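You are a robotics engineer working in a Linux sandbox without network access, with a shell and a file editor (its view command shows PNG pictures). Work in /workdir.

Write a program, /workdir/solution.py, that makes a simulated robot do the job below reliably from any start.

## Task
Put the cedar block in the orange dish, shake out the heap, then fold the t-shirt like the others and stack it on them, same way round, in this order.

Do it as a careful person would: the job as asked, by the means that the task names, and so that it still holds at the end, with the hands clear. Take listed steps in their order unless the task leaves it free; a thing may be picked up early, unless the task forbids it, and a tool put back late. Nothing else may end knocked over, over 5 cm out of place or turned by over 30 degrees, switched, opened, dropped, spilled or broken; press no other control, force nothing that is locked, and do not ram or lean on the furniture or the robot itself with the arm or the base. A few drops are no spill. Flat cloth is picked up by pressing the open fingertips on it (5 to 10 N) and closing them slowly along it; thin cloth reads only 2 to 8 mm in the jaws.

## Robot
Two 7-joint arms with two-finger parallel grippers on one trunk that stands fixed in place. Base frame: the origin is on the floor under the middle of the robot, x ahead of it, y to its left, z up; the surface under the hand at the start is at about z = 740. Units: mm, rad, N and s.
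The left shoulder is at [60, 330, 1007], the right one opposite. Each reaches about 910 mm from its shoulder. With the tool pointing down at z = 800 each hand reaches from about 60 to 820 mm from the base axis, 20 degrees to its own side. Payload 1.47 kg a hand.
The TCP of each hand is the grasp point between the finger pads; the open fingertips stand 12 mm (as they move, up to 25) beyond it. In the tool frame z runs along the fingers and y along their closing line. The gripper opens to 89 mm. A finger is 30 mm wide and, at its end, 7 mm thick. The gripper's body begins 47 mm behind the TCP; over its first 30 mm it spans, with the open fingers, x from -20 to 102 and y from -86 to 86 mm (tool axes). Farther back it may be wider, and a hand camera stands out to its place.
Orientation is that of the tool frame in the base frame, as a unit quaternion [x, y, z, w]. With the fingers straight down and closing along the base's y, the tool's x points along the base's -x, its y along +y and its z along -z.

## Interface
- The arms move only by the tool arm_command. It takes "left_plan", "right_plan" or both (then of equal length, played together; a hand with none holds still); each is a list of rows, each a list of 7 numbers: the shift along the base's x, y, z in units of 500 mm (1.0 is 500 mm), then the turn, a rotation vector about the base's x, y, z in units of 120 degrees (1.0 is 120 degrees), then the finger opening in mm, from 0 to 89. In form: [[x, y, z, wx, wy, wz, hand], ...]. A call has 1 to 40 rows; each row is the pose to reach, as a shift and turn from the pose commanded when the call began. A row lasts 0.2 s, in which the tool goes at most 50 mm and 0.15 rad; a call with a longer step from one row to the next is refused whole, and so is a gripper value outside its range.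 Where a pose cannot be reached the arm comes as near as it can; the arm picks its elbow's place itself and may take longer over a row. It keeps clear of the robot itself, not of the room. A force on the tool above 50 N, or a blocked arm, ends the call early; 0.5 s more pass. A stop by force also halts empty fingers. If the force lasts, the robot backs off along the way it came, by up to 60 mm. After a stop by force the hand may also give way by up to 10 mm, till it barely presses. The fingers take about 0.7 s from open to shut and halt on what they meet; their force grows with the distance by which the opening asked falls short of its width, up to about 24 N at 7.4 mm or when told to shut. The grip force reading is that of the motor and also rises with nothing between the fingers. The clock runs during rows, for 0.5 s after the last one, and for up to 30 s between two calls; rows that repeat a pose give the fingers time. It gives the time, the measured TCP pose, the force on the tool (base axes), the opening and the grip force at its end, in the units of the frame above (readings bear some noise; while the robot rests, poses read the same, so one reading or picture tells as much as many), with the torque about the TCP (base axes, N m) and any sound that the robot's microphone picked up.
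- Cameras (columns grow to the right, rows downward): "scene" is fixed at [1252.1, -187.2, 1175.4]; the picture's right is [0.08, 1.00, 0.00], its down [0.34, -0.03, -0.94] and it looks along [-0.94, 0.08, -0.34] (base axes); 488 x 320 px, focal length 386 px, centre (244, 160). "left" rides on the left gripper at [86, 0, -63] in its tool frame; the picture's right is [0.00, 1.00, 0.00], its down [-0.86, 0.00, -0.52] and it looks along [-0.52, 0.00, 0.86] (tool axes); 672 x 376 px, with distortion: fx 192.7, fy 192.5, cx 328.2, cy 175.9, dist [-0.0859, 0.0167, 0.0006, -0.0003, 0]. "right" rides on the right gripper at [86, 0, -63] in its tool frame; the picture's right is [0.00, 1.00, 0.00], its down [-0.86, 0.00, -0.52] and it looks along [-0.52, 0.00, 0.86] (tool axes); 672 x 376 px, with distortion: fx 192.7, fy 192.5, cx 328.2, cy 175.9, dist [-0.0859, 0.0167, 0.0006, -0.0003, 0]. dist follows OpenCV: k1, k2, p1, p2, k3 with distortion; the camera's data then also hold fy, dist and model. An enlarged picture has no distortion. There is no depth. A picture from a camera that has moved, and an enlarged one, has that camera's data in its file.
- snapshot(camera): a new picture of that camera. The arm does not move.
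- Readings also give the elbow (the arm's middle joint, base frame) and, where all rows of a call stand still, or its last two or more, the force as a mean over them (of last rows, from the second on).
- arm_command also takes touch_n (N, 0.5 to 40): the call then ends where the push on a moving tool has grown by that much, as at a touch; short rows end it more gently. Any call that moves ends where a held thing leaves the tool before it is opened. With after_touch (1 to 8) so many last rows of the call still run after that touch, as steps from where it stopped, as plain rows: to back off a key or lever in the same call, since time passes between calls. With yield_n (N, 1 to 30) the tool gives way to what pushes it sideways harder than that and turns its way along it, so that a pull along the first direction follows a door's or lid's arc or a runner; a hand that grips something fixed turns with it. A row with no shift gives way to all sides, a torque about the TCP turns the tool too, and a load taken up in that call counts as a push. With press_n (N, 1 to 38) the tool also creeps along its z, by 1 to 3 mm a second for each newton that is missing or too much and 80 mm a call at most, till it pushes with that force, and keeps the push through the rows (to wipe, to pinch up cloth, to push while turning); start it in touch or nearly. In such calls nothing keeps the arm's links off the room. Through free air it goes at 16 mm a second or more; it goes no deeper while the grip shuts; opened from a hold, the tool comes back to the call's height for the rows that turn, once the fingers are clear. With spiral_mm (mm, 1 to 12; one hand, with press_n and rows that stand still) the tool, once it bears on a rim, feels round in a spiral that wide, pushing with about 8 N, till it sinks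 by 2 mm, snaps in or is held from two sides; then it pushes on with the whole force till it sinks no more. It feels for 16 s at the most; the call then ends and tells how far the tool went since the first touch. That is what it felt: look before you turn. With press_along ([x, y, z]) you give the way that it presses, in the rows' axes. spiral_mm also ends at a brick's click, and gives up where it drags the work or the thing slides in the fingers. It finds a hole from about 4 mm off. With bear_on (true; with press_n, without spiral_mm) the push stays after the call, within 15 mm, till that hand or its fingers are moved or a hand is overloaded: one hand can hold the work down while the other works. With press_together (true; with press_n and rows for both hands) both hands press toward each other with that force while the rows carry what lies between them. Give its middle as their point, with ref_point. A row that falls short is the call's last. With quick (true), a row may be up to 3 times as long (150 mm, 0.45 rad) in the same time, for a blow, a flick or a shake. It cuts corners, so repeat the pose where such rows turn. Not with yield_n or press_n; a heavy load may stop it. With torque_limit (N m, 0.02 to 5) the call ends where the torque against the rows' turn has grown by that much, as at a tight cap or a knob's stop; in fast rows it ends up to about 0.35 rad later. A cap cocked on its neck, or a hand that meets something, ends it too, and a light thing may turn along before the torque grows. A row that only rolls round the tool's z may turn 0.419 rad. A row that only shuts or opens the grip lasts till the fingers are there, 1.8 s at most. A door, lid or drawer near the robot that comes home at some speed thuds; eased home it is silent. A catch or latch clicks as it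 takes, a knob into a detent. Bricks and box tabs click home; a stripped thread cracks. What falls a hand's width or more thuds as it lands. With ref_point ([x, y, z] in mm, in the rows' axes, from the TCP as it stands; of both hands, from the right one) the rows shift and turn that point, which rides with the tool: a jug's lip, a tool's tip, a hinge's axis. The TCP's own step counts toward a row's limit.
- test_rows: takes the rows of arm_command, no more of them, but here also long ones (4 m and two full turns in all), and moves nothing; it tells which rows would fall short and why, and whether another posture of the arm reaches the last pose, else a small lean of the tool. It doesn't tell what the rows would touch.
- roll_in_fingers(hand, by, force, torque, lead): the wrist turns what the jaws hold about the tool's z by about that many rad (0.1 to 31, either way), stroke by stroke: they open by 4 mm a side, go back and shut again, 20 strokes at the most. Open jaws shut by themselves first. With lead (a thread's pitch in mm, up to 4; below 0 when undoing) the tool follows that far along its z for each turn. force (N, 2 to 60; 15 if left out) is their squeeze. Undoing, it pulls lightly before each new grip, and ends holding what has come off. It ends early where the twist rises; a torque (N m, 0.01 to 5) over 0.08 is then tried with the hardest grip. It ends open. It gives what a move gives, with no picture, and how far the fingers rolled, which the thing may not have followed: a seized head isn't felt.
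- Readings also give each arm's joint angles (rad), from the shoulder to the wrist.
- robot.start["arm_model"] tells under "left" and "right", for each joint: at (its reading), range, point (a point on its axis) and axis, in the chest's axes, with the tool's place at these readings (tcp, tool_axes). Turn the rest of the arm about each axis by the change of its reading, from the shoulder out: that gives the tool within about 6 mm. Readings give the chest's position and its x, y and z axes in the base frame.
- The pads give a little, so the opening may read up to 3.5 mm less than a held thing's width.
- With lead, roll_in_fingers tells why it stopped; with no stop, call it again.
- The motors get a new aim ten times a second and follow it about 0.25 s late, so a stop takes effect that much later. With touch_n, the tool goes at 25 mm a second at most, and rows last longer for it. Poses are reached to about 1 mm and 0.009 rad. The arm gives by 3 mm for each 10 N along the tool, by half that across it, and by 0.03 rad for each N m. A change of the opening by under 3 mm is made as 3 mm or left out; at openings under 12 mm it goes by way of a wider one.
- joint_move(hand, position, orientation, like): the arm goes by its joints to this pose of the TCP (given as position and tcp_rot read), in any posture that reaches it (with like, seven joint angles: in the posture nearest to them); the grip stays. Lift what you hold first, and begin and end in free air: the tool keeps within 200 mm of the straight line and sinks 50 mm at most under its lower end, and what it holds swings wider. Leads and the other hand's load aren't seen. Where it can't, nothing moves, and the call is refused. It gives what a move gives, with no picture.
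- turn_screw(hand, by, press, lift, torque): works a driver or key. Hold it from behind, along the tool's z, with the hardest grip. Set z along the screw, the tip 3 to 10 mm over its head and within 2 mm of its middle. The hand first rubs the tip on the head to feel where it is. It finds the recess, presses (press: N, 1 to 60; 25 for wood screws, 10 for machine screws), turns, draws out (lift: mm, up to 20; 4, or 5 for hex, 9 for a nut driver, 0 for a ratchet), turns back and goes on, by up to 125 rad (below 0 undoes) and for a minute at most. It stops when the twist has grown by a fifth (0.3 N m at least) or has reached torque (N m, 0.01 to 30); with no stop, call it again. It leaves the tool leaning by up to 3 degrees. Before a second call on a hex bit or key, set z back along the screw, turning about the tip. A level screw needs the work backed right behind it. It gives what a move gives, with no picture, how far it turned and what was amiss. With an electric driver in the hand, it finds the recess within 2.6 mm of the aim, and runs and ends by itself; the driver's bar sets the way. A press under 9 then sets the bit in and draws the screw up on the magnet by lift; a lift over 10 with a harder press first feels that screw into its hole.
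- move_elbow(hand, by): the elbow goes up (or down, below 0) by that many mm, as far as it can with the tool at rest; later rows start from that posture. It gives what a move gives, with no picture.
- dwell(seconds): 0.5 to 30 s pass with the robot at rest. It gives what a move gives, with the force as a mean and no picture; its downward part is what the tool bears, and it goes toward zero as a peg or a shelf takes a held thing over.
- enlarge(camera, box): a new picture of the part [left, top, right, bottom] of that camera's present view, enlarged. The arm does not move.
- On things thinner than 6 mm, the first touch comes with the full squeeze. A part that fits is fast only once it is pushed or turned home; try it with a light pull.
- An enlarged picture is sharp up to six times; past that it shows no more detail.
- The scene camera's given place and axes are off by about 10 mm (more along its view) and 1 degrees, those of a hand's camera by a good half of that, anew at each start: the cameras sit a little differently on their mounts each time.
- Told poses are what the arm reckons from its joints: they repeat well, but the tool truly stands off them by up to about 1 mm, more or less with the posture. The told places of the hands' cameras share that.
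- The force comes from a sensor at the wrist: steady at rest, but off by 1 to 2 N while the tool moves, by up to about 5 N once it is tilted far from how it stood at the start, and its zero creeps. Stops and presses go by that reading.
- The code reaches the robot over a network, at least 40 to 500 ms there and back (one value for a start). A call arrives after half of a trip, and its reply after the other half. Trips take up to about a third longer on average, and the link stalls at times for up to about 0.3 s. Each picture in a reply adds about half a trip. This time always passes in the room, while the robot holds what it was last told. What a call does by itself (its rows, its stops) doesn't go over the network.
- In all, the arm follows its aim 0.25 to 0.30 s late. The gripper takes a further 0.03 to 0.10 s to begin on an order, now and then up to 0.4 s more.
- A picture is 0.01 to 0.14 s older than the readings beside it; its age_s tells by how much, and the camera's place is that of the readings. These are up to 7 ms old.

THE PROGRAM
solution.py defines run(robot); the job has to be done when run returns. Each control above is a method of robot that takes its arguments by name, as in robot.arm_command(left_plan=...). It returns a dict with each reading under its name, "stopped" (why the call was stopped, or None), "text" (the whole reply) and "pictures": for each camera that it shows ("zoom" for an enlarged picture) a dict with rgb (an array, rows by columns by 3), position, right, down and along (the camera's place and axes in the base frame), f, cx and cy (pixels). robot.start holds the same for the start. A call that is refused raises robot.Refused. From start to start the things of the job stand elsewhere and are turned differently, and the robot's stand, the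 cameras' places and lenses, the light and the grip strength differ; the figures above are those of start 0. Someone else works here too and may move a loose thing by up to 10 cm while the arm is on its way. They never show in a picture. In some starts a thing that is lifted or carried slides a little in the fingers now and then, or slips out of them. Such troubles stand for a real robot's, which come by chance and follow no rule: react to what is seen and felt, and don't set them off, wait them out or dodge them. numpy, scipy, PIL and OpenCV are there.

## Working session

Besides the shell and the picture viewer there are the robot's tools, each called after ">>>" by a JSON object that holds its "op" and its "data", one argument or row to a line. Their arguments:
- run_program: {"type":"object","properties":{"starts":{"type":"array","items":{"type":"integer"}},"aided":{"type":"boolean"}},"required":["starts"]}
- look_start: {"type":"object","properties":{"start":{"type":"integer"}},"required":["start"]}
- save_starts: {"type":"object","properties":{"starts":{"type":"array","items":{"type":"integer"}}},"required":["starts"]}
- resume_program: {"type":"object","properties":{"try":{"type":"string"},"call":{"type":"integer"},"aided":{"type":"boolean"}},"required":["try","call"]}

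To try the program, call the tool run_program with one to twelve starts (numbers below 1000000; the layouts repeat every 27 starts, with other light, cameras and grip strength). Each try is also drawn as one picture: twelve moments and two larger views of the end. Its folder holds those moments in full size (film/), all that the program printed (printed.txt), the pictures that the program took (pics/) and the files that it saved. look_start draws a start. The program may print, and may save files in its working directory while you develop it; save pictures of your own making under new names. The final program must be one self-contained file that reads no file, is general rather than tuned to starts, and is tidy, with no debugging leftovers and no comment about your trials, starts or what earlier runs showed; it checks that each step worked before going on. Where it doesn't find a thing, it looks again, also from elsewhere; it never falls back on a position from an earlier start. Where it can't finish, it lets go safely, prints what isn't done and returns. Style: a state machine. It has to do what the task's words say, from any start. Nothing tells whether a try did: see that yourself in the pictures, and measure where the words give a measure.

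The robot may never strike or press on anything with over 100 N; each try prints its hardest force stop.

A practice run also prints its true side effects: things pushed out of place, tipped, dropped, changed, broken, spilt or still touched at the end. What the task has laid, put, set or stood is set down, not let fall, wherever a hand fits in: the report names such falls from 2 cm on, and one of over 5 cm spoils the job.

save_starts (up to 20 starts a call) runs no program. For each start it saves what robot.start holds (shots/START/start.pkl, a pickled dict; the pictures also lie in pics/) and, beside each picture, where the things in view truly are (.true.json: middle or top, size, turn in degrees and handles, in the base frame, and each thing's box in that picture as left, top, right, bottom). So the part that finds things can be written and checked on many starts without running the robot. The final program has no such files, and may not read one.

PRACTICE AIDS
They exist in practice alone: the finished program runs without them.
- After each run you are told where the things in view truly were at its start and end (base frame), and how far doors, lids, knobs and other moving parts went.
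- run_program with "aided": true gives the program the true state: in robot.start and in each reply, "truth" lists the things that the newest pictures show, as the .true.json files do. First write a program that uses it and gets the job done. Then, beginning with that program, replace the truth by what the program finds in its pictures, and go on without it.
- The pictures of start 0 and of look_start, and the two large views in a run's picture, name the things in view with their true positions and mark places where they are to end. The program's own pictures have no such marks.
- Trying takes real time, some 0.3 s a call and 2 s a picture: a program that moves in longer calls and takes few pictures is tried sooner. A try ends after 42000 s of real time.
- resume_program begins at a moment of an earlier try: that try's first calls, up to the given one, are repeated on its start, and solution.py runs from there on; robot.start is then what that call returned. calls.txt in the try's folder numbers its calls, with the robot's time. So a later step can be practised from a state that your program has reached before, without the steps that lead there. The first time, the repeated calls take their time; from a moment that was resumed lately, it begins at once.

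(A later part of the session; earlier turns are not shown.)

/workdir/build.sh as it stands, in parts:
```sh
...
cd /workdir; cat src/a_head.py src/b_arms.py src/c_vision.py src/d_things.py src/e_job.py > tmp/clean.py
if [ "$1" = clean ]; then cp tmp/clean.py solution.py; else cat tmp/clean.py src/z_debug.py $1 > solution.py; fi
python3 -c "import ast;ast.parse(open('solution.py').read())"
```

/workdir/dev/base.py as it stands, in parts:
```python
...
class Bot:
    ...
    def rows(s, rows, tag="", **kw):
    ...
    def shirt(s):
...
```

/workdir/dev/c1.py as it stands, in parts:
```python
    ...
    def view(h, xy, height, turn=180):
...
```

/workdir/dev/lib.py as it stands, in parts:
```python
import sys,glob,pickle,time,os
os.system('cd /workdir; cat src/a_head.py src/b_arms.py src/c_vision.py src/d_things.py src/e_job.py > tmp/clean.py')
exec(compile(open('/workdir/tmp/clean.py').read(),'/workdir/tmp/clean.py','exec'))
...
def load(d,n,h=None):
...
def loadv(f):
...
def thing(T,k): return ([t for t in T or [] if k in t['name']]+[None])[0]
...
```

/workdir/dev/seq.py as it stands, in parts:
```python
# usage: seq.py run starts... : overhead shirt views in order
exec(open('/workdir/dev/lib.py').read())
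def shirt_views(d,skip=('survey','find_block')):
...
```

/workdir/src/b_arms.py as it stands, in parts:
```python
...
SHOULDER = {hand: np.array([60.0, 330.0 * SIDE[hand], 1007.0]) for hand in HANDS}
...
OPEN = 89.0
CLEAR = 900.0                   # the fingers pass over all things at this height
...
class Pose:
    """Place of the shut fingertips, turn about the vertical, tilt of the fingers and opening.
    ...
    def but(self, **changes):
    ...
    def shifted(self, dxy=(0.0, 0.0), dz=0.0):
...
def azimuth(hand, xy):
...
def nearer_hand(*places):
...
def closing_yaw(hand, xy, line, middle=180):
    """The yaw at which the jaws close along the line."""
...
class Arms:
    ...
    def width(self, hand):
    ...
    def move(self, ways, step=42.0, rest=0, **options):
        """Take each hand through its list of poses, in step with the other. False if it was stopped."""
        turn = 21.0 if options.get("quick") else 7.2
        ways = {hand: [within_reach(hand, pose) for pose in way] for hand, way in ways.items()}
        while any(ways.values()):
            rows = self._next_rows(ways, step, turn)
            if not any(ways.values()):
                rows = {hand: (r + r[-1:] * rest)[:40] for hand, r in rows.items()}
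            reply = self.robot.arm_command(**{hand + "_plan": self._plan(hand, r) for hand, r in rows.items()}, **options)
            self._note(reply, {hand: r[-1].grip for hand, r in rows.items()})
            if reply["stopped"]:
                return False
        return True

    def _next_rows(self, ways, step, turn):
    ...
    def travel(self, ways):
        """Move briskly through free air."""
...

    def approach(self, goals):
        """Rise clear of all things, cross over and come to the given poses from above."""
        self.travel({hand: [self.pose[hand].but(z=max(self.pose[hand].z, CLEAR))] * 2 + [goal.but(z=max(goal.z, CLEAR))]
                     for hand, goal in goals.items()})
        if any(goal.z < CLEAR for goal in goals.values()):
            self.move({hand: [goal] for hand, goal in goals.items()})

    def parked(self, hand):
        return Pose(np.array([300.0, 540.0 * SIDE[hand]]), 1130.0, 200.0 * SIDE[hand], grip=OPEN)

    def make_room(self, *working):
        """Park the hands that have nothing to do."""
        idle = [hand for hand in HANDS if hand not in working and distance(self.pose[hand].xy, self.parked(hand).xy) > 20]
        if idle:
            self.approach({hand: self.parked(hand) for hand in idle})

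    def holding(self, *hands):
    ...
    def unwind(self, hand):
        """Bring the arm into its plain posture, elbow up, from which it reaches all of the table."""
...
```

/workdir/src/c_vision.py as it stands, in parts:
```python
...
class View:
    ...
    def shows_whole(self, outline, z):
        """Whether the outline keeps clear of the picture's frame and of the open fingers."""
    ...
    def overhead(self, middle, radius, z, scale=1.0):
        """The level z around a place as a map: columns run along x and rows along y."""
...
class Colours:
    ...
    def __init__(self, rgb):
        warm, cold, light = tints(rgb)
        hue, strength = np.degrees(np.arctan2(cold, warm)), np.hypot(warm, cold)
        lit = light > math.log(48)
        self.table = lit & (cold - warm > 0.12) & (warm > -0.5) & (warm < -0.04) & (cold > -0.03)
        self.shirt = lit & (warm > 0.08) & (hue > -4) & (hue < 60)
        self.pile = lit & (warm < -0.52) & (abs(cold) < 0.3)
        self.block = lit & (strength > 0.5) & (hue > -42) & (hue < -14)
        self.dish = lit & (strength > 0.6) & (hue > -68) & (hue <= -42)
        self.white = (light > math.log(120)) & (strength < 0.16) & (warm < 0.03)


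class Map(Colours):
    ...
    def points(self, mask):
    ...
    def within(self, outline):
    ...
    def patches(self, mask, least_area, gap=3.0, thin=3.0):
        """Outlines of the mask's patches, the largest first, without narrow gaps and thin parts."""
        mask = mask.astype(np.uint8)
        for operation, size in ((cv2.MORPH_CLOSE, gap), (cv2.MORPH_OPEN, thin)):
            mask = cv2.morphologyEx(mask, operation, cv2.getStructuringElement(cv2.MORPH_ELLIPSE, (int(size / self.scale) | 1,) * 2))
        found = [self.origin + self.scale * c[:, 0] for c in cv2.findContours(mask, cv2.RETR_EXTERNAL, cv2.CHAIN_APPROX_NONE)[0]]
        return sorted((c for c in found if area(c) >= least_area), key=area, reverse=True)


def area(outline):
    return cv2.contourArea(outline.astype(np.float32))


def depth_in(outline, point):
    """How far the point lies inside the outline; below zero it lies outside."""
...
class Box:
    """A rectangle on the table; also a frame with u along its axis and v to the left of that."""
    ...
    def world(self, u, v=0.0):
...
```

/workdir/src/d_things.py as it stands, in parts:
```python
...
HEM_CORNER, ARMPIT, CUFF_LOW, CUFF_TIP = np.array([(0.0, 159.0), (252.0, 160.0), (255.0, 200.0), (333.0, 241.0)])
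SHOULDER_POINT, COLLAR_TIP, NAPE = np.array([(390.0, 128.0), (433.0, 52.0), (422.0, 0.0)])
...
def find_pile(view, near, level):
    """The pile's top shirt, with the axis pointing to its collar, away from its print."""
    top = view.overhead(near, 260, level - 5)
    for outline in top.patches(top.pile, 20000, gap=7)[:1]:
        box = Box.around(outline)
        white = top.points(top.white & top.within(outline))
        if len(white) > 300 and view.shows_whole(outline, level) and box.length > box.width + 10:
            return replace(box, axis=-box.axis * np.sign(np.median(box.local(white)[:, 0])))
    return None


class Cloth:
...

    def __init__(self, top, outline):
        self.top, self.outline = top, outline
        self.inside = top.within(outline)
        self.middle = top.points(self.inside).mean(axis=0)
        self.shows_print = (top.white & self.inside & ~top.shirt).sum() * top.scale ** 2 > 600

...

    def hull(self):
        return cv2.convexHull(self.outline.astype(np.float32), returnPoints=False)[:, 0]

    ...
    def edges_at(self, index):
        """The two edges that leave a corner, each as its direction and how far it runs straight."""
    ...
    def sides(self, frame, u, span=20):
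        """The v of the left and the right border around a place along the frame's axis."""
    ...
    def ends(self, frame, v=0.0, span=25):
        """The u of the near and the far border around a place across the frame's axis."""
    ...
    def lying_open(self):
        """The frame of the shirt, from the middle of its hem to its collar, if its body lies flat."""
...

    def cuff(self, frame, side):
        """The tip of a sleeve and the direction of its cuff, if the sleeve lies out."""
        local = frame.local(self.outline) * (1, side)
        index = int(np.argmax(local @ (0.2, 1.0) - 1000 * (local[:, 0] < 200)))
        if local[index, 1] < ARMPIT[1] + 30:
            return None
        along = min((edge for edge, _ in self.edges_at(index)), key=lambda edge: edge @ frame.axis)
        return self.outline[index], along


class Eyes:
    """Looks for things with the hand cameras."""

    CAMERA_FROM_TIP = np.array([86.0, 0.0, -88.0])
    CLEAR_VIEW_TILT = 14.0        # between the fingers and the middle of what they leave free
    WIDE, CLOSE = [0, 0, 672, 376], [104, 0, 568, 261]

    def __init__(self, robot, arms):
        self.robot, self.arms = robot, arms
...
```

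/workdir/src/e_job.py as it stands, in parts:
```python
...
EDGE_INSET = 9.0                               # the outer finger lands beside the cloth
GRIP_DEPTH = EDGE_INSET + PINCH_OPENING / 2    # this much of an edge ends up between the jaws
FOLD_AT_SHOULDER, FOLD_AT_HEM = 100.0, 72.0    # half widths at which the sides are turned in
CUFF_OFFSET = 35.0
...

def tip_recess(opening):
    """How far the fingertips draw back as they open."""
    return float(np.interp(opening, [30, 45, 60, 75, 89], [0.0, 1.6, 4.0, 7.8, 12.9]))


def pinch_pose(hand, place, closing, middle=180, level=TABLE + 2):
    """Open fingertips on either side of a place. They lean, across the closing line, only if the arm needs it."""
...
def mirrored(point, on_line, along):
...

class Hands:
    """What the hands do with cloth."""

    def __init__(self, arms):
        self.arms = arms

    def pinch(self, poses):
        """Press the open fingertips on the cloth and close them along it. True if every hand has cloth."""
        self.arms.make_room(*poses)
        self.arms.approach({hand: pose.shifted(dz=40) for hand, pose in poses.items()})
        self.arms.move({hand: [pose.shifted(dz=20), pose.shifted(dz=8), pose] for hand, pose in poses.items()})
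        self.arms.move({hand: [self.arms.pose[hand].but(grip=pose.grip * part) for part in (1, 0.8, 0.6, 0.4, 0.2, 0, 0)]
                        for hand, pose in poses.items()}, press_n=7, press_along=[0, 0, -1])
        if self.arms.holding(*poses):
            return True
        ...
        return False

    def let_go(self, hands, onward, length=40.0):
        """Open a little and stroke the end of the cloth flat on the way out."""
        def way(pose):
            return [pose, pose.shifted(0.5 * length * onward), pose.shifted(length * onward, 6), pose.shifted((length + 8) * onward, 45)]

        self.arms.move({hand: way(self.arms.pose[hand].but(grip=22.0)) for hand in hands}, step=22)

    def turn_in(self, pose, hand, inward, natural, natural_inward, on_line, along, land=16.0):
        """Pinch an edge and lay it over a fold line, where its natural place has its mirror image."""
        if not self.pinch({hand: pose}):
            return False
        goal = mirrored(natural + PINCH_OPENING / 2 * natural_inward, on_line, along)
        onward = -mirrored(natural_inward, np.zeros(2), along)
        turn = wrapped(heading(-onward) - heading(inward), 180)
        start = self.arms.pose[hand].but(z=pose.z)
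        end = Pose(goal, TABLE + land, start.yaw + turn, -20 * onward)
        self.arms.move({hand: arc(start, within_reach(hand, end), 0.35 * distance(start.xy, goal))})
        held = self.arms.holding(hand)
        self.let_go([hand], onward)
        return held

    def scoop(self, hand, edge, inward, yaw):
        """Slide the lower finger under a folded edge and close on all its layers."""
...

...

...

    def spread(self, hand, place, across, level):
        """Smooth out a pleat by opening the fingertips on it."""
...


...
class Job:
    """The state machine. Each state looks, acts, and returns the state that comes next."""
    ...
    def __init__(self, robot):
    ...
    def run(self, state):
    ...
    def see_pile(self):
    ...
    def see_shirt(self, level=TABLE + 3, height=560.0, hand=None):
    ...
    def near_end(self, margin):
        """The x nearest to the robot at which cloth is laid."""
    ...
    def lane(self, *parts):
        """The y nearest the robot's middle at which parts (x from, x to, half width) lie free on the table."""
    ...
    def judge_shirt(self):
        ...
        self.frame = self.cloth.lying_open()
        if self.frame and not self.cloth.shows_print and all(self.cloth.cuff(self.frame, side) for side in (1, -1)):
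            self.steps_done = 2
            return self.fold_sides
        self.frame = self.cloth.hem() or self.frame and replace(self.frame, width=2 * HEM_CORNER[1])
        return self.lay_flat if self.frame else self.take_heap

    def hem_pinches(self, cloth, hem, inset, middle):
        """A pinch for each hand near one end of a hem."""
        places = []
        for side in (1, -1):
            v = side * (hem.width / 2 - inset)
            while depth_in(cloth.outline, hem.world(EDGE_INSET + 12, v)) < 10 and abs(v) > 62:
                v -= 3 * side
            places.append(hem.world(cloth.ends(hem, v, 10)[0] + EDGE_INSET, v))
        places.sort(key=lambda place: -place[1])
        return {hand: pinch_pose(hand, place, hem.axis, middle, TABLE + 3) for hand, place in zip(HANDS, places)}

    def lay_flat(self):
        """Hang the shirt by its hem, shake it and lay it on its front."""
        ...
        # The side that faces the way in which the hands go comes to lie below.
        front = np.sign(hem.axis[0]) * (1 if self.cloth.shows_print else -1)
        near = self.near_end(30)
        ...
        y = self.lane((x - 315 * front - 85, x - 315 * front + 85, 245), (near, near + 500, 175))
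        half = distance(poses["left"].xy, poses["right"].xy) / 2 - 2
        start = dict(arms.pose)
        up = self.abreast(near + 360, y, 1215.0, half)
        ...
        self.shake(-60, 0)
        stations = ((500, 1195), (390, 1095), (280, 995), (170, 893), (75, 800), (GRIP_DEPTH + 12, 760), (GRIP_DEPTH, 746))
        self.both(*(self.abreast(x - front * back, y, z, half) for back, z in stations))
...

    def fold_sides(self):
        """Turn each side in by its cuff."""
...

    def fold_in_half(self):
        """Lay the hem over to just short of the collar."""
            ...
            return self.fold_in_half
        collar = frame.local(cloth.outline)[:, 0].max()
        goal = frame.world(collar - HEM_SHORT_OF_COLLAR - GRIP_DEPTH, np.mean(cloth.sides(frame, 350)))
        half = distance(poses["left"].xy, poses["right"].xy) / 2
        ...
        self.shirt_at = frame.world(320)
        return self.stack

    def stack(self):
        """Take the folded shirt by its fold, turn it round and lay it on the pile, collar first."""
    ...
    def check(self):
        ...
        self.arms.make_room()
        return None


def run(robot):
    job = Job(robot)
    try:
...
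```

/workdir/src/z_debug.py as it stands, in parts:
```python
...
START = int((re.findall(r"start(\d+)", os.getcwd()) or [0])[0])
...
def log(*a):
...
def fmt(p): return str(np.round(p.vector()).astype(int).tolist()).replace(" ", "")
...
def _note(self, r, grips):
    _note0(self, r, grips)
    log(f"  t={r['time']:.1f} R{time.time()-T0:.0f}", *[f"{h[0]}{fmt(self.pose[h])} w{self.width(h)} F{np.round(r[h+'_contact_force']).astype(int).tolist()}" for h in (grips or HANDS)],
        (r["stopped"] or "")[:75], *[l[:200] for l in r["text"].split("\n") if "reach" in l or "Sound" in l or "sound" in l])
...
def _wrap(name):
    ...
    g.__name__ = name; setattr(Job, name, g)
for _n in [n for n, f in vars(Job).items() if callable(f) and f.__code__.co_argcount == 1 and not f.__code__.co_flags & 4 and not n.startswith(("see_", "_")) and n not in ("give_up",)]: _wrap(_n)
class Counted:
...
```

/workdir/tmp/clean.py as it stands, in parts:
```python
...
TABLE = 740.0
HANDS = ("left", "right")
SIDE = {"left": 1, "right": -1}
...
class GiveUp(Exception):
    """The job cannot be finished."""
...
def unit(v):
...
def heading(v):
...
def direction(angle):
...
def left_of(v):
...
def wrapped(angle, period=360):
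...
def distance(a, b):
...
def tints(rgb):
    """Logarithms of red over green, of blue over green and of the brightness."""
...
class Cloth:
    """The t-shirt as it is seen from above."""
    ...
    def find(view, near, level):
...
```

View /workdir/tmp/m.png

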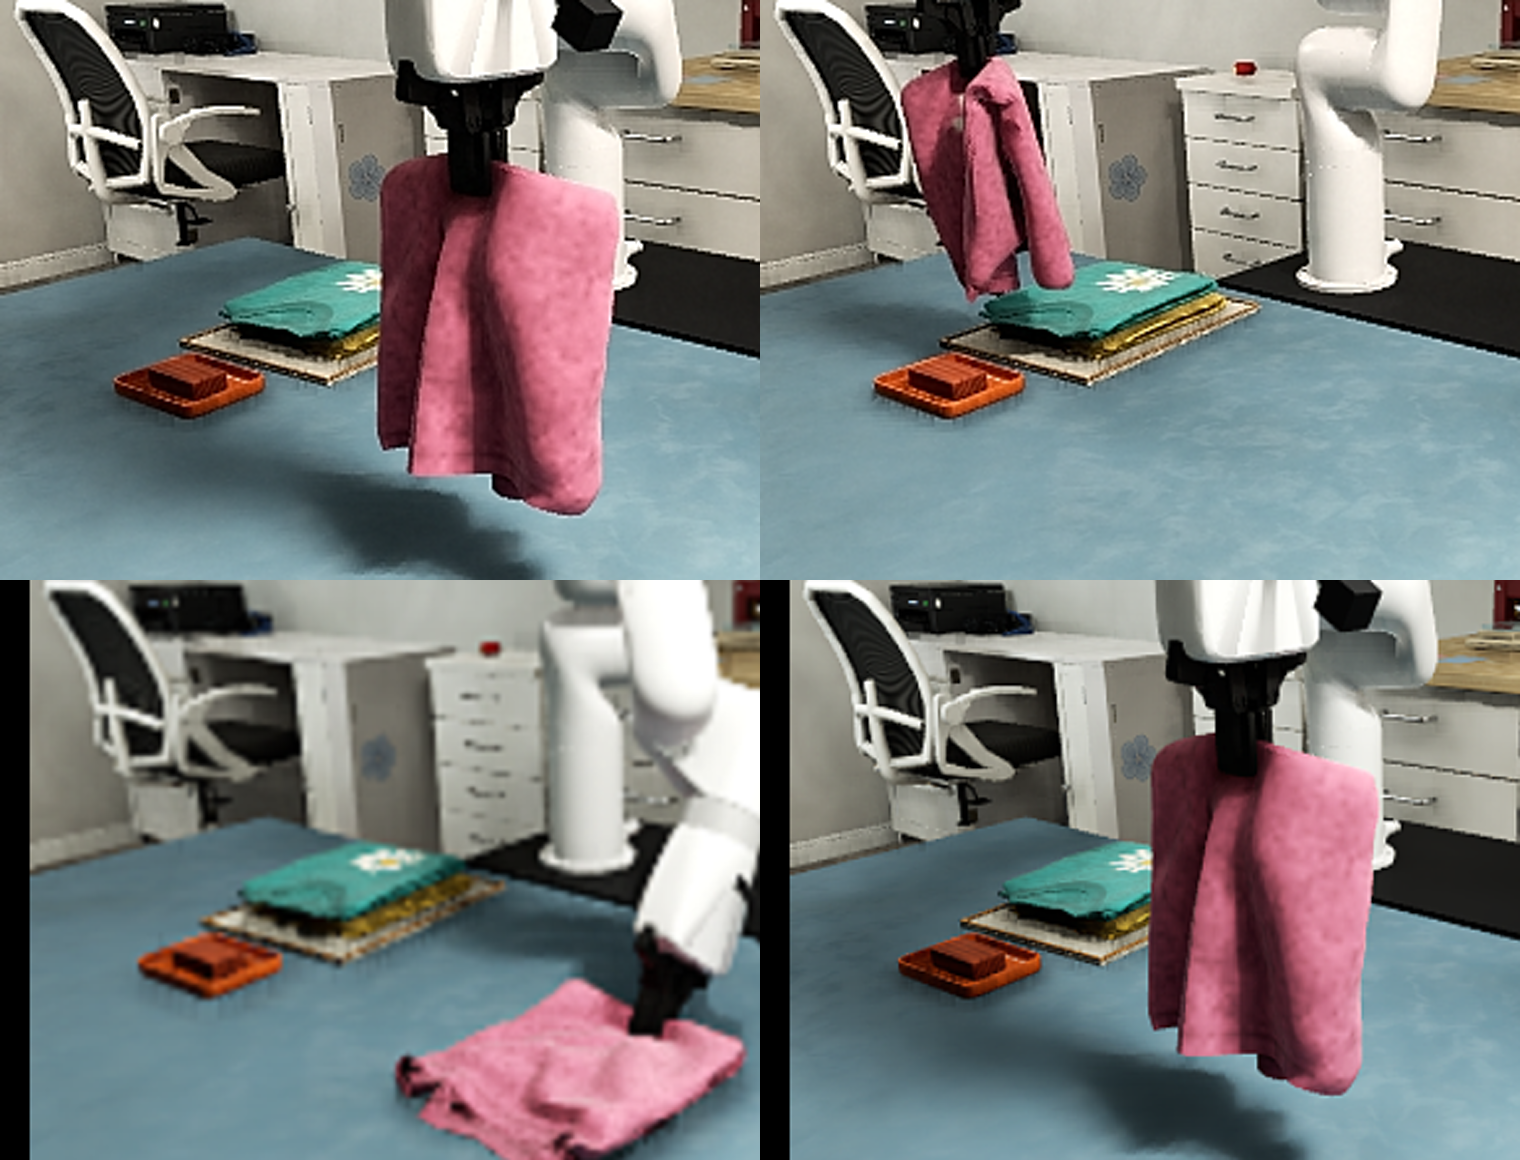

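```bash
cd /workdir && python3 - <<'EOF'
exec(open('/workdir/dev/lib.py').read())
S=pickle.load(open('shots/0/start.pkl','rb'))
for h in HANDS: print(h,[ (j['range']) for j in S['arm_model'][h]['joints']] if 'joints' in S['arm_model'][h] else S['arm_model'][h])
for s in (27,30,31,36,38,40,41,42,47,49,51,53):
    out=[]
    for f in sorted(glob.glob(f'runs/018_start{s}/v*judge*.pkl'))[:3]:
        v,T=loadv(f)
        if v.focal<200: continue
        p=thing(T,'pink'); c=Cloth.find(v,np.array((p.get('centre') or p['top'])[:2]),743)
        if c is None: out.append(None); continue
        w,cc,l=tints(c.top.rgb); core=cv2.erode(c.inside.astype('u1'),np.ones((9,9)))>0
        med=np.median(w[core]); pale=core&(w<0.35*med)&(l>np.median(l[core])-0.1); yellow=core&(cc<-0.25)
        out.append((round(float(med),2),int(pale.sum()*2.25),int(yellow.sum()*2.25),round(float(np.median(w[pale])),2) if pale.any() else None))
    print(s,out)
EOF
tail -32 runs/018_start51/calls.txt | cut -c1-150 | head -20
```

```text
left {'at': [0.11851, 0.12776, 0.42621, 1.49959, -0.05288, 1.52577, -2.59862], 'range': [[-3.05433, 3.05433], [-2.02458, 2.05949], [-3.05433, 3.05433], [-0.05236, 3.15905], [-3.05433, 3.05433], [-1.65806, 3.10669], [-3.05433, 3.05433]], 'point': [[60.0, 330.0, 0.0], [60.0, 330.0, 0.0], [97.0, 325.6, 290.6], [141.6, 298.4, 284.5], [439.4, 123.1, 346.4], [439.4, 123.1, 346.4], [504.5, 83.8, 249.4]], 'axis': [[0.0, 0.0, -1.0], [0.1182, 0.993, 0.0], [-0.1264, 0.015, -0.9919], [0.5147, 0.8557, -0.0526], [-0.8548, 0.517, 0.0451], [0.5175, 0.8557, 0.0002], [0.0, -0.0002, 1.0]], 'slides': [False, False, False, False, False, False, False], 'tcp': [504.5, 83.8, 99.6], 'tool_axes': [[-1.0, 0.0009, 0.0], [0.0009, 1.0, 0.0002], [0.0, 0.0002, -1.0]]}
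right {'at': [1.55893, -0.85085, -1.01334, 2.16944, -0.69272, 1.52664, -2.35986], 'range': [[-3.05433, 3.05433], [-2.02458, 2.05949], [-3.05433, 3.05433], [-0.05236, 3.15905], [-3.05433, 3.05433], [-1.65806, 3.10669], [-3.05433, 3.05433]], 'point': [[60.0, -330.0, 0.0], [60.0, -330.0, 0.0], [57.4, -550.3, 193.2], [102.1, -532.5, 214.1], [381.8, -324.9, 258.9], [381.8, -324.9, 258.9], [435.8, -271.3, 162.0]], 'axis': [[0.0, 0.0, 1.0], [-0.9999, 0.0119, 0.0], [-0.0089, -0.7518, 0.6593], [-0.5223, 0.5658, 0.638], [0.7094, 0.7035, -0.043], [-0.7041, 0.7101, 0.0], [0.0008, 0.0007, -1.0]], 'slides': [False, False, False, False, False, False, False], 'tcp': [436.0, -271.2, 12.2], 'tool_axes': [[-1.0, 0.0005, -0.0008], [0.0005, 1.0, 0.0007], [0.0008, 0.0007, -1.0]]}
27 [(0.44, 42, 0, 0.13), (0.45, 4452, 209, 0.08), (0.47, 1032, 0, 0.09)]
30 [(0.42, 0, 0, None), (0.43, 4905, 204, 0.02), (0.43, 0, 0, None)]
31 [(0.35, 0, 0, None), (0.36, 5100, 182, -0.0), (0.36, 0, 0, None)]
36 [(0.4, 0, 0, None), (0.4, 5150, 191, -0.01), (0.4, 0, 0, None)]
38 [(0.37, 0, 0, None), (0.38, 5031, 182, 0.01), (0.38, 0, 0, None)]
40 [(0.35, 0, 0, None), (0.36, 5260, 180, -0.04), (0.37, 0, 0, None)]
41 [(0.51, 0, 0, None), (0.5, 5152, 227, 0.0), (0.48, 5231, 227, 0.0)]
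42 [(0.37, 0, 0, None), (0.39, 5017, 200, 0.0), (0.36, 0, 0, None)]
47 [(0.4, 0, 0, None), (0.41, 4837, 207, 0.02), (0.42, 0, 0, None)]
49 [(0.35, 5051, 146, -0.09), (0.4, 0, 0, None), (0.39, 0, 0, None)]
51 [(0.38, 0, 0, None), (0.46, 4911, 204, 0.02), (0.46, 0, 0, None)]
53 [(0.37, 0, 0, None), (0.34, 5422, 186, 0.0), (0.3, 5593, 173, 0.0)]
141 299.8 s arm_command
142 303.9 s arm_command
143 305.8 s arm_command
144 308.8 s arm_command
145 312.1 s arm_command
146 312.3 s enlarge
147 314.8 s arm_command
148 314.9 s enlarge
149 317.3 s arm_command
150 318.9 s arm_command
151 320.6 s arm_command
152 322.8 s arm_command
153 324.5 s arm_command
154 332.5 s arm_command
155 334.5 s arm_command
156 335.6 s arm_command
157 337.4 s arm_command
158 340.3 s arm_command
159 340.4 s enlarge
160 340.7 s enlarge
```

```bash
cd /workdir && cp -r src src_018 && python3 - <<'EOF'
def edit(p,pairs):
    s=open(p).read()
    for a,b in pairs:
        if isinstance(a,tuple): i=s.index(a[0]); j=s.index(a[1],i) if a[1] else len(s); s=s[:i]+b+s[j:]
        else: assert a in s,a; s=s.replace(a,b)
    open(p,'w').write(s)
edit('src/b_arms.py',[
('''            if reply["stopped"]:
                return False
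        return True
''','''            astray = max(distance(self.pose[hand].xy, r[-1].xy) for hand, r in rows.items())
            if reply["stopped"] or astray > 15:
                return False
        return True
'''),
('in step with the other. False if it was stopped."""','in step with the other. False if it didn\'t get there."""'),
(('    def approach(','    def parked('),'''    def approach(self, goals):
        """Rise clear of all things, cross over and come to the given poses from above."""
        for _ in range(2):
            for hand in goals:
                if abs(self.reply[hand + "_joint angles"][2]) > 0.9 and self.gap() > 300:
                    self.travel({hand: [self.pose[hand].but(z=max(self.pose[hand].z, CLEAR + 50))]})
                    self.unwind(hand)
            if self.travel({hand: [self.pose[hand].but(z=max(self.pose[hand].z, CLEAR))] * 2 + [goal.but(z=max(goal.z, CLEAR))]
                            for hand, goal in goals.items()}):
                return all(goal.z >= CLEAR for goal in goals.values()) or self.move({hand: [goal] for hand, goal in goals.items()})
        return False

    def gap(self):
        return distance(self.pose["left"].xy, self.pose["right"].xy)

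'''),
])
edit('src/c_vision.py',[
("        self.white = (light > math.log(120)) & (strength < 0.16) & (warm < 0.03)\n",
 "        self.white = (light > math.log(120)) & (strength < 0.19) & (abs(cold - warm) < 0.22)\n        self.yellow = (light > math.log(130)) & (cold < -0.25) & (abs(warm) < -0.6 * cold)\n"),
('''def area(outline):''','''    def daisy(self, outline):
        """The middle of the print on a shirt with this outline: a yellow dot among white petals."""
        hull = cv2.convexHull(outline.astype(np.float32))[:, 0]
        for dot in self.patches(self.yellow, 50, thin=4):
            middle = dot.mean(axis=0)
            if area(dot) < 700 and depth_in(hull, middle) > -10 and (self.white & self.disc(middle, 26)).sum() * self.scale ** 2 > 600:
                return middle
        return None

    def disc(self, middle, radius):
        return self.within(middle + radius * np.array([direction(a) for a in range(0, 360, 15)]))


def area(outline):'''),
("key=area, reverse=True)\n\n\n    def daisy","key=area, reverse=True)\n\n    def daisy"),
])
edit('src/d_things.py',[
(('        white = top.points(top.white & top.within(outline))','    return None'),'''        daisy = top.daisy(outline)
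        if daisy is not None and view.shows_whole(outline, level) and box.length > box.width + 10:
            return replace(box, axis=-box.axis * np.sign(box.local(daisy)[0]))
'''),
(('    def __init__(self, top, outline):','    def hull('),'''    def __init__(self, top, outline, daisy=None):
        self.top, self.outline, self.daisy = top, outline, daisy
        self.middle = top.points(top.within(outline)).mean(axis=0)

    @staticmethod
    def find(view, near, level):
        top = view.overhead(near, 460, level, 1.5)
        for outline in top.patches(top.shirt, 8000, gap=8)[:1]:
            daisy = top.daisy(outline)
            if daisy is not None:
                outline = top.patches(top.shirt | top.disc(daisy, 46) & (top.white | top.yellow), 8000, gap=8)[0]
            if view.shows_whole(outline, level):
                return Cloth(top, outline, daisy)
        return None

'''),
(('    def cuff(self','class Eyes'),'''    def outermost(self, frame, toward, beyond=-np.inf):
        """Index of the outline's point that lies farthest in a direction of the frame, of those beyond some u."""
        local = frame.local(self.outline)
        return int(np.argmax(local @ toward - 1000 * (local[:, 0] < beyond)))

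    def collar(self, frame):
        """The place midway between the two tips of the collar."""
        return self.outline[[self.outermost(frame, (1, slant)) for slant in (0.3, -0.3)]].mean(axis=0)

    def cuff(self, frame, side):
        """The tip of a sleeve and the direction of its cuff."""
        index = self.outermost(frame, (0.3, side), ARMPIT[0])
        along = min((edge for edge, _ in self.edges_at(index)), key=lambda edge: edge @ frame.axis)
        return self.outline[index], along


'''),
])
edit('src/e_job.py',[
(('FOLD_AT_SHOULDER, FOLD_AT_HEM =','def tip_recess'),'''FOLD_AT_SHOULDER, FOLD_AT_HEM = 100.0, 86.0    # half widths at which the sides are turned in
CUFF_OFFSET = 35.0
HEM_SHORT_OF_COLLAR = 35.0
SCOOP_TILT, SCOOP_DEPTH = 35.0, 22.0
HANDS_APART = 128.0                            # side by side, with the cameras outward
STEEPEST = 45.0                                # most lean with which a hand stays clear of the things on the table
# Half the outline of the folded shirt, about its middle.
FOLD_CORNER, SHOULDER_CORNER, PACKET_LENGTH = np.array([-109.0, 88.0]), np.array([82.0, 94.0]), 226.0


'''),
(('        self.arms.make_room(*poses)\n        self.arms.approach({hand: pose.shifted(dz=40)','        self.arms.move({hand: [pose.shifted(dz=20)'),
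'''        self.arms.make_room(*poses)
        if (max(np.linalg.norm(pose.lean) for pose in poses.values()) > STEEPEST
                or not self.arms.approach({hand: pose.shifted(dz=40) for hand, pose in poses.items()})):
            return False
'''),
(('    def let_go(','    def turn_in('),'''    def let_go(self, hands, onward, length=40.0):
        """Open a little and stroke the end of the cloth flat on the way out."""
        def way(pose):
            return [pose, pose.shifted(0.5 * length * onward), pose.shifted(length * onward, 6), pose.shifted((length + 8) * onward, 45)]

        self.arms.move({hand: way(self.arms.pose[hand].but(grip=22.0)) for hand in hands}, step=22)
        if self.arms.gap() < 240:
            apart = unit(self.arms.pose["left"].xy - self.arms.pose["right"].xy)
            self.arms.travel({hand: [self.arms.pose[hand].shifted(70 * SIDE[hand] * apart, 70)] for hand in HANDS})

    def wipe(self, strokes, level, opening=0.0, force=3.0):
        """Press the fingertips lightly on the cloth and draw it along. Each stroke is a start, an end and a closing line."""
        poses = {hand: Pose(start, level, closing_yaw(hand, start, closing), grip=opening) for hand, (start, _, closing) in strokes.items()}
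        self.arms.make_room(*poses)
        if not self.arms.approach({hand: pose.shifted(dz=35) for hand, pose in poses.items()}):
            return
        self.arms.move({hand: [pose.shifted(dz=12), pose.shifted(dz=-tip_recess(opening))] for hand, pose in poses.items()})
        self.arms.move({hand: [self.arms.pose[hand].but(xy=end)] for hand, (_, end, _) in strokes.items()},
                       step=12, rest=1, press_n=force, press_along=[0, 0, -1])
        self.arms.move({hand: [self.arms.pose[hand].shifted(dz=40)] for hand in poses})

'''),
(('    def scoop(','    def spread('),'''    def scoop(self, edges, inward, yaws):
        """Slide the lower fingers under a folded edge and close on all its layers."""
        sine, cosine = math.sin(math.radians(SCOOP_TILT)), math.cos(math.radians(SCOOP_TILT))

        def pose(hand, depth, opening, lift):
            return Pose(edges[hand] + (depth + opening / 2 * cosine) * inward, TABLE + (opening / 2 + 7) * sine + lift,
                        yaws[hand], SCOOP_TILT * inward, opening)

        self.arms.make_room(*edges)
        if not self.arms.approach({hand: pose(hand, -16, 36, 8) for hand in edges}):
            return False
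        self.arms.move({hand: [pose(hand, -16, 36, -8)] for hand in edges}, step=4, touch_n=2)
        lift = min(self.arms.pose[hand].z - pose(hand, 0, 36, 0).z for hand in edges)
        self.arms.move({hand: [pose(hand, SCOOP_DEPTH, 36, lift)]
                        + [pose(hand, SCOOP_DEPTH, opening, lift + 1) for opening in (28, 20, 12)]
                        + [pose(hand, SCOOP_DEPTH, 6, lift + 1).but(grip=0.0)] for hand in edges}, step=10, rest=1)
        if self.arms.holding(*edges):
            return True
        self.let_go(list(edges), -inward)
        return False

    def carry(self, hands, source, goal, level, flip):
        """Take a folded shirt by one edge, let it hang and lay it down again, its free edge first.

        Source and goal are frames from the middle of that edge into the shirt.
        """
        arms, hang = self.arms, source.length - SCOOP_DEPTH
        turn = wrapped(heading(goal.axis) - heading(source.axis) + 180 * flip)
        if len(hands) == 2:
            offsets = {hand: SIDE[hand] * HANDS_APART / 2 for hand in hands}
            yaws = {hand: closing_yaw(hand, source.middle, source.axis, 270) for hand in hands}
        else:
            hand, = hands
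            offsets = {hand: 0.0}
            options = [(closing_yaw(hand, source.middle, source.axis, middle), turn + way) for middle in (90, 270) for way in (-360, 0, 360)]
            yaw, turn = min(options, key=lambda o: max(abs(SIDE[hand] * (y - azimuth(hand, xy)) - 180) for y, xy in (
                (o[0], source.middle), (sum(o), goal.middle), (sum(o), goal.world(source.length)))))
            yaws = {hand: yaw}
        across = np.sign(source.axis[0]) or 1
        if not self.scoop({hand: source.world(0, across * v) for hand, v in offsets.items()}, source.axis, yaws):
            return False
        top, ways = level + hang + 35, {}
        for hand, v in offsets.items():
            ways[hand] = [Pose(source.world(SCOOP_DEPTH + u, across * v * wider), z, yaws[hand], lean * source.axis)
                          for u, z, lean, wider in ((15, 820, 25, 1.0), (0.4 * hang, TABLE + 0.82 * hang, 10, 1.03), (0.7 * hang, top, 0, 1.06))]
            ways[hand].append(Pose(goal.world(source.length + 8, 1.06 * v), top, yaws[hand] + turn))
        if not arms.move(ways, rest=2) or not arms.holding(*hands):
            raise GiveUp("the folded shirt was lost on the way")
        self.note()
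        arms.move({hand: [Pose(goal.world(source.length - t * (hang + 3), 1.04 * v), level + 10 + (1 - s) * (hang - 6), yaws[hand] + turn, lean * goal.axis)
                          for t, s, lean in LAY] for hand, v in offsets.items()}, step=25)
        self.settle(hands, goal)
        self.let_go(hands, -goal.axis, 36.0)
        return True

    def note(self):
        pass

    def settle(self, hands, goal):
        pass

'''),
("class Hands:","LAY = ((0, 0, 0), (0.2, 0.25, 8), (0.6, 0.64, 20), (0.87, 0.91, 28), (1, 1, 30))\n\n\nclass Hands:"),
(('        if self.frame and not self.cloth.shows_print','        self.frame = self.cloth.hem()'),'''        if self.frame and self.cloth.daisy is None:
            self.steps_done = 2
            return self.spread_sleeves
'''),
("(1 if self.cloth.shows_print else -1)","(-1 if self.cloth.daisy is None else 1)"),
(('    def hem_pinches(','    def lay_flat('),'''    def hem_pinches(self, cloth, hem, inset, middle):
        """A pinch for each hand near one end of a hem."""
        places = []
        for side in (1, -1):
            v = max(hem.width / 2 - inset, HANDS_APART / 2)
            while depth_in(cloth.outline, hem.world(EDGE_INSET + 12, side * v)) < 10 and v > HANDS_APART / 2 + 3:
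                v -= 3
            places.append(hem.world(cloth.ends(hem, side * v, 10)[0] + EDGE_INSET, side * v))
        places.sort(key=lambda place: -place[1])
        return {hand: pinch_pose(hand, place, hem.axis, middle, TABLE + 3) for hand, place in zip(HANDS, places)}

'''),
("((500, 1195), (390, 1095), (280, 995), (170, 893), (75, 800),","((515, 1195), (400, 1095), (285, 995), (172, 893), (75, 800),"),
(('    def fold_sides(','    def fold_in_half('),'''    def spread_sleeves(self):
        """Draw the sleeves out till they lie flat."""
        frame = self.frame
        for _ in range(2):
            strokes = {}
            for hand, side in zip(HANDS, np.sign(frame.axis[0]) * np.array([1, -1])):
                tip = frame.local(self.cloth.cuff(frame, side)[0])
                inset = np.array([-14, -14 * side])
                strokes[hand] = frame.world(*tip + inset), frame.world(*CUFF_TIP * (1, side) + inset + (0, 3 * side)), left_of(frame.axis)
            if max(distance(start, end) for start, end, _ in strokes.values()) < 16:
                break
            self.draw_sleeves(strokes)
            self.cloth = self.see_shirt()
            frame = self.cloth.lying_open()
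            if frame is None:
                return self.judge_shirt
        self.frame = frame
        return self.fold_sides

    def draw_sleeves(self, strokes):
        self.hands.wipe(strokes, TABLE + 4)

    def fold_sides(self):
        """Turn each side in, first by the corner of the hem and then by the cuff."""
        cloth, hem = self.cloth, self.frame
        for side in (-1, 1):
            for by_cuff in (False, True):
                collar = cloth.collar(hem)
                frame = Box(hem.middle, unit(collar - hem.middle))
                on_line = frame.world(SHOULDER_POINT[0], side * FOLD_AT_SHOULDER)
                along = unit(on_line - frame.world(0, side * FOLD_AT_HEM))
                if by_cuff:
                    tip, down_cuff = cloth.cuff(frame, side)
                    inward = left_of(down_cuff) * np.sign(left_of(down_cuff) @ (collar - tip))
                    place = tip + CUFF_OFFSET * down_cuff + EDGE_INSET * inward
                    natural_tip, natural_low = (frame.world(u, side * v) for u, v in (CUFF_TIP, CUFF_LOW))
                    natural_inward = side * left_of(unit(natural_low - natural_tip))
                    natural = natural_tip + CUFF_OFFSET * unit(natural_low - natural_tip) + EDGE_INSET * natural_inward
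                else:
                    inward = natural_inward = -side * left_of(frame.axis)
                    place = natural = frame.world(25, cloth.sides(frame, 30)[side < 0]) + EDGE_INSET * inward
                hand = nearer_hand(place, mirrored(natural, on_line, along))
                for _ in range(2):
                    if self.hands.turn_in(pinch_pose(hand, place, inward), hand, inward, natural, natural_inward, on_line, along, 16.0 if by_cuff else 10.0):
                        break
                else:
                    return self.judge_shirt
                cloth = self.see_shirt(TABLE + 5, hand=hand)
        self.cloth, self.frame = cloth, Box(hem.middle, unit(cloth.collar(hem) - hem.middle))
        return self.fold_in_half

'''),
(('        collar = frame.local(cloth.outline)[:, 0].max()\n        goal = frame.world(collar - HEM_SHORT','        half = distance(poses["left"].xy, poses["right"].xy) / 2\n        ways'),
'''        goal = frame.world(frame.local(cloth.collar(frame))[0] - HEM_SHORT_OF_COLLAR - GRIP_DEPTH, np.mean(cloth.sides(frame, 350)))
'''),
(('        return self.stack\n\n    def stack(','def run(robot)'),'''        return self.turn_over

    def see_packet(self):
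        """The folded shirt on the table, as a frame from the middle of its fold to its collar."""
        cloth = self.see_shirt(TABLE + 12, 450.0)
        frame = replace(self.frame, middle=cloth.middle)
        left, right = cloth.sides(frame, -55)
        fold = np.mean([cloth.ends(frame, (left + right) / 2 + v, 12)[0] for v in (-55, 0, 55)])
        start = frame.world(fold, (left + right) / 2)
        self.cloth = cloth
        return Box(start, frame.axis, frame.local(cloth.outline)[:, 0].max() - fold, left - right)

    def on_pile(self, length):
        return Box(self.pile.world(-length / 2), self.pile.axis)

    def both_reach_pile(self):
        return distance(self.pile.world(PACKET_LENGTH / 2, HANDS_APART / 2), SHOULDER["left"][:2]) < 885

    def turn_over(self):
        """Turn the folded shirt face up with one hand; if the other cannot help later, lay it straight on the pile."""
        self.see_pile()
        packet = self.see_packet()
        self.steps_done = 3
        if self.both_reach_pile():
            x = self.near_end(70) + 30
            goal, level = Box(np.array([x, self.lane((x - 60, x + 260, 135))]), np.array([1.0, 0.0])), TABLE
        else:
            goal, level = self.on_pile(packet.length), self.pile_level
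        if not self.flip(packet, goal, level):
            return self.turn_over
        self.frame, self.shirt_at = goal, goal.world(packet.length / 2)
        return self.stack if level == TABLE else self.tidy

    def flip(self, packet, goal, level):
        return self.hands.carry([nearer_hand(packet.middle, goal.world(packet.length))], packet, goal, level, flip=True)

    def stack(self):
        """Take the folded shirt by both ends of its fold and lay it on the pile."""
        packet = self.see_packet()
        if not self.hands.carry(HANDS, packet, self.on_pile(packet.length), self.pile_level, flip=self.cloth.daisy is None):
            return self.stack
        self.shirt_at = self.pile.middle
        return self.tidy

    def tidy(self):
        """Draw out the corner that falls shortest of the pile's."""
        pile = self.pile
        for _ in range(4):
            cloth = self.see_shirt(self.pile_level + 10, 420.0)
            faults = []
            for corner, toward in ((FOLD_CORNER, (-1, 1)), (SHOULDER_CORNER, (0.8, 1))):
                for side in (1, -1):
                    outward = unit(np.multiply(toward, (1, side)))
                    found = pile.local(cloth.outline[cloth.outermost(pile, outward)])
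                    shift = corner * (1, side) - found
                    faults.append((shift @ outward, found - 24 * outward, shift))
            short, start, shift = max(faults, key=lambda fault: fault[0])
            if short < 10:
                break
            start, end = pile.world(*start), pile.world(*start + shift)
            self.hands.wipe({nearer_hand(start): (start, end, unit(end - start))}, self.pile_level + 6)
        else:
            self.see_shirt(self.pile_level + 10, 420.0)
        self.steps_done = 4
        self.arms.make_room()
        return None


'''),
])
edit('src/z_debug.py',[
("*[f\"{h[0]}{fmt(self.pose[h])} w{self.width(h)} F{np.round(r[h+'_contact_force']).astype(int).tolist()}\" for h in (grips or HANDS)]",
 "*[f\"{h[0]}{fmt(self.pose[h])} w{self.width(h)} F{np.round(r[h+'_contact_force']).astype(int).tolist()} J{np.round(r[h+'_joint angles'][:3],1).tolist()}\".replace(', ',',') for h in (grips or HANDS)]"),
('not n.startswith(("see_", "_")) and n not in ("give_up",)','not n.startswith(("see_", "_")) and n not in ("give_up", "both_reach_pile")'),
])
EOF
cat > dev/v2.py <<'EOF'

STARTS = [54, 57, 67, 58, 63, 65, 68, 76, 80, 62, 69, 78]
def _scene(self):
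    self.arms.robot.snapshot(camera="scene")
def _pinch_pull(self, strokes):
    poses = {}
    for hand, (start, end, closing) in strokes.items():
        out = closing * np.sign(closing @ (start - self.frame.middle))
        poses[hand] = pinch_pose(hand, start + 10 * out, closing), out
    if self.hands.pinch({h: p for h, (p, _) in poses.items()}):
        ways = {}
        for h, (p, out) in poses.items():
            start, end, _ = strokes[h]; a = p.but(grip=0.0); b = a.but(xy=end - 10 * out, z=TABLE + 5)
            ways[h] = [a.shifted(dz=30), b.shifted(dz=25), b]
        self.arms.move(ways)
        self.arms.move({h: [q, q.shifted(15 * poses[h][1]), q.shifted(30 * poses[h][1], 5), q.shifted(38 * poses[h][1], 45)]
                        for h in HANDS for q in [self.arms.pose[h].but(grip=22.0)]}, step=22)
def _side_flip(self, packet, goal, level):
    mid = replace(packet, middle=packet.world(packet.length / 2 - 8)); left, right = self.cloth.sides(mid, 0)
    source = Box(mid.world(0, right), left_of(packet.axis), left - right)
    target = Box(goal.world(packet.length / 2 - 8, (left - right) / 2), -left_of(goal.axis))
    return self.hands.carry([nearer_hand(source.middle, target.middle)], source, target, level, flip=True)
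def _spin(self):
    self.see_pile(); packet = self.see_packet(); self.steps_done = 3
    c = packet.world(packet.length / 2); hand = nearer_hand(c); arms = self.arms
    pose = Pose(c, TABLE + 6, closing_yaw(hand, c, packet.axis, 90), grip=OPEN)
    to = np.array([self.near_end(20) + 130, c[1]]); turn = 180 * SIDE[hand] - heading(packet.axis)
    arms.make_room(hand); arms.approach({hand: pose.shifted(dz=45)}); arms.move({hand: [pose.shifted(dz=15), pose.shifted(dz=-8)]})
    arms.move({hand: [arms.pose[hand].but(xy=(c + to) / 2, yaw=pose.yaw + turn / 2)]}, press_n=3, press_along=[0, 0, -1])
    arms.move({hand: [arms.pose[hand].but(xy=to, yaw=pose.yaw + turn)]}, press_n=3, press_along=[0, 0, -1], rest=1)
    arms.move({hand: [arms.pose[hand].shifted(dz=60)]})
    self.frame = Box(to, np.array([-1.0, 0.0])); self.shirt_at = to
    return self.stack
def _wiggle(self, hands, goal):
    if len(hands) == 1:
        h, = hands; p = self.arms.pose[h]; a = left_of(goal.axis)
        self.arms.move({h: [p.shifted(s * 22 * a) for s in (1, 1, -1, -1, 1, 1, -1, -1, 0)]}, step=50)
def setup():
    global SCOOP_DEPTH
    k = STARTS.index(START); Hands.note = _scene
    mode = ["spin", "spin", "fold", "side", "fold", "side", "deep", "side", "wiggle", "deep", "side", "wiggle"][k]
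    if k % 2: Job.draw_sleeves = _pinch_pull
    if mode == "side": Job.flip = _side_flip; SCOOP_DEPTH = 30.0
    if mode == "deep": SCOOP_DEPTH = 42.0
    if mode == "wiggle": Hands.settle = _wiggle
    if mode == "spin": Job.turn_over = _spin; _wrap("turn_over")
    Job.TRIES = 3
    log("variant", mode, "pull" if k % 2 else "wipe")
EOF
cat > dev/t_d.py <<'EOF'
exec(open('/workdir/dev/lib.py').read())
for s in (27,30,31,36,38,40,41,42,47,49,51,53):
    out=[]
    v,T=loadv(sorted(glob.glob(f'runs/018_start{s}/v*_survey.pkl'))[-1]); t=thing(T,'teal'); b=find_pile(v,np.array(t['centre'][:2]),786); out.append(b and round(wrapped(heading(b.axis)-t['yaw']-90)))
    for f in sorted(glob.glob(f'runs/018_start{s}/v*judge*.pkl'))[:4]:
        v,T=loadv(f)
        if v.focal<200: continue
        p=thing(T,'pink'); c=Cloth.find(v,np.array((p.get('centre') or p['top'])[:2]),743)
        if c is None: out.append(None); continue
        fr=c.lying_open(); h=c.hem()
        out.append(('D' if c.daisy is not None else '-')+('H%d'%h.width if h else '-')+(' O%s c%s n%s t%s'%(round(heading(fr.axis)),fr.local(c.collar(fr)).round(),fr.local(p['neck'][:2]).round(),[fr.local(c.cuff(fr,k)[0]).round().astype(int).tolist() for k in (1,-1)]) if fr and c.daisy is None else ''))
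    print(s,out)
EOF
python3 dev/t_d.py
```

```text
27 [2, 'DH313', 'DH306', '-H302', 'DH309']
30 [1, 'DH316', 'DH307', '-H312 O0 c[442.  -3.] n[433.  -7.] t[[357, 213], [338, -168]]', '-H319 O1 c[441.   3.] n[429.   2.] t[[304, 214], [344, -211]]']
31 [1, 'DH317', 'DH318', '-H318 O1 c[441.  -2.] n[426.  -1.] t[[345, 232], [343, -215]]']
36 [1, 'DH322', 'DH315', '-H312 O0 c[439.   3.] n[428.   3.] t[[341, 233], [334, -190]]']
38 [2, 'DH326', 'DH318', '-H319 O-1 c[441.   1.] n[427.   3.] t[[330, 248], [319, -193]]']
40 [0, 'DH310', 'DH315', '-H304 O0 c[442.  -2.] n[432.  -1.] t[[346, 208], [327, -185]]']
41 [2, 'DH320', 'DH315', 'DH318', 'DH312']
42 [2, 'DH322', 'DH316', '-H315 O-2 c[441.   0.] n[431.  -0.] t[[361, 200], [280, -194]]', '--']
47 [-1, 'DH320', 'DH318', '-H306 O0 c[440.  -4.] n[428.   0.] t[[342, 207], [277, -194]]']
49 [1, 'DH319', '-H313 O2 c[438.   0.] n[427.  -1.] t[[337, 235], [312, -188]]', '-H313 O1 c[440.   5.] n[426.   3.] t[[355, 200], [336, -228]]']
51 [1, 'DH318', 'DH313', '-H306 O0 c[443.   3.] n[435.  -0.] t[[349, 220], [329, -176]]', '-H309 O1 c[441.   4.] n[432.   3.] t[[352, 220], [329, -191]]']
53 [2, 'DH311', 'DH307', 'DH313', 'DH313']
```

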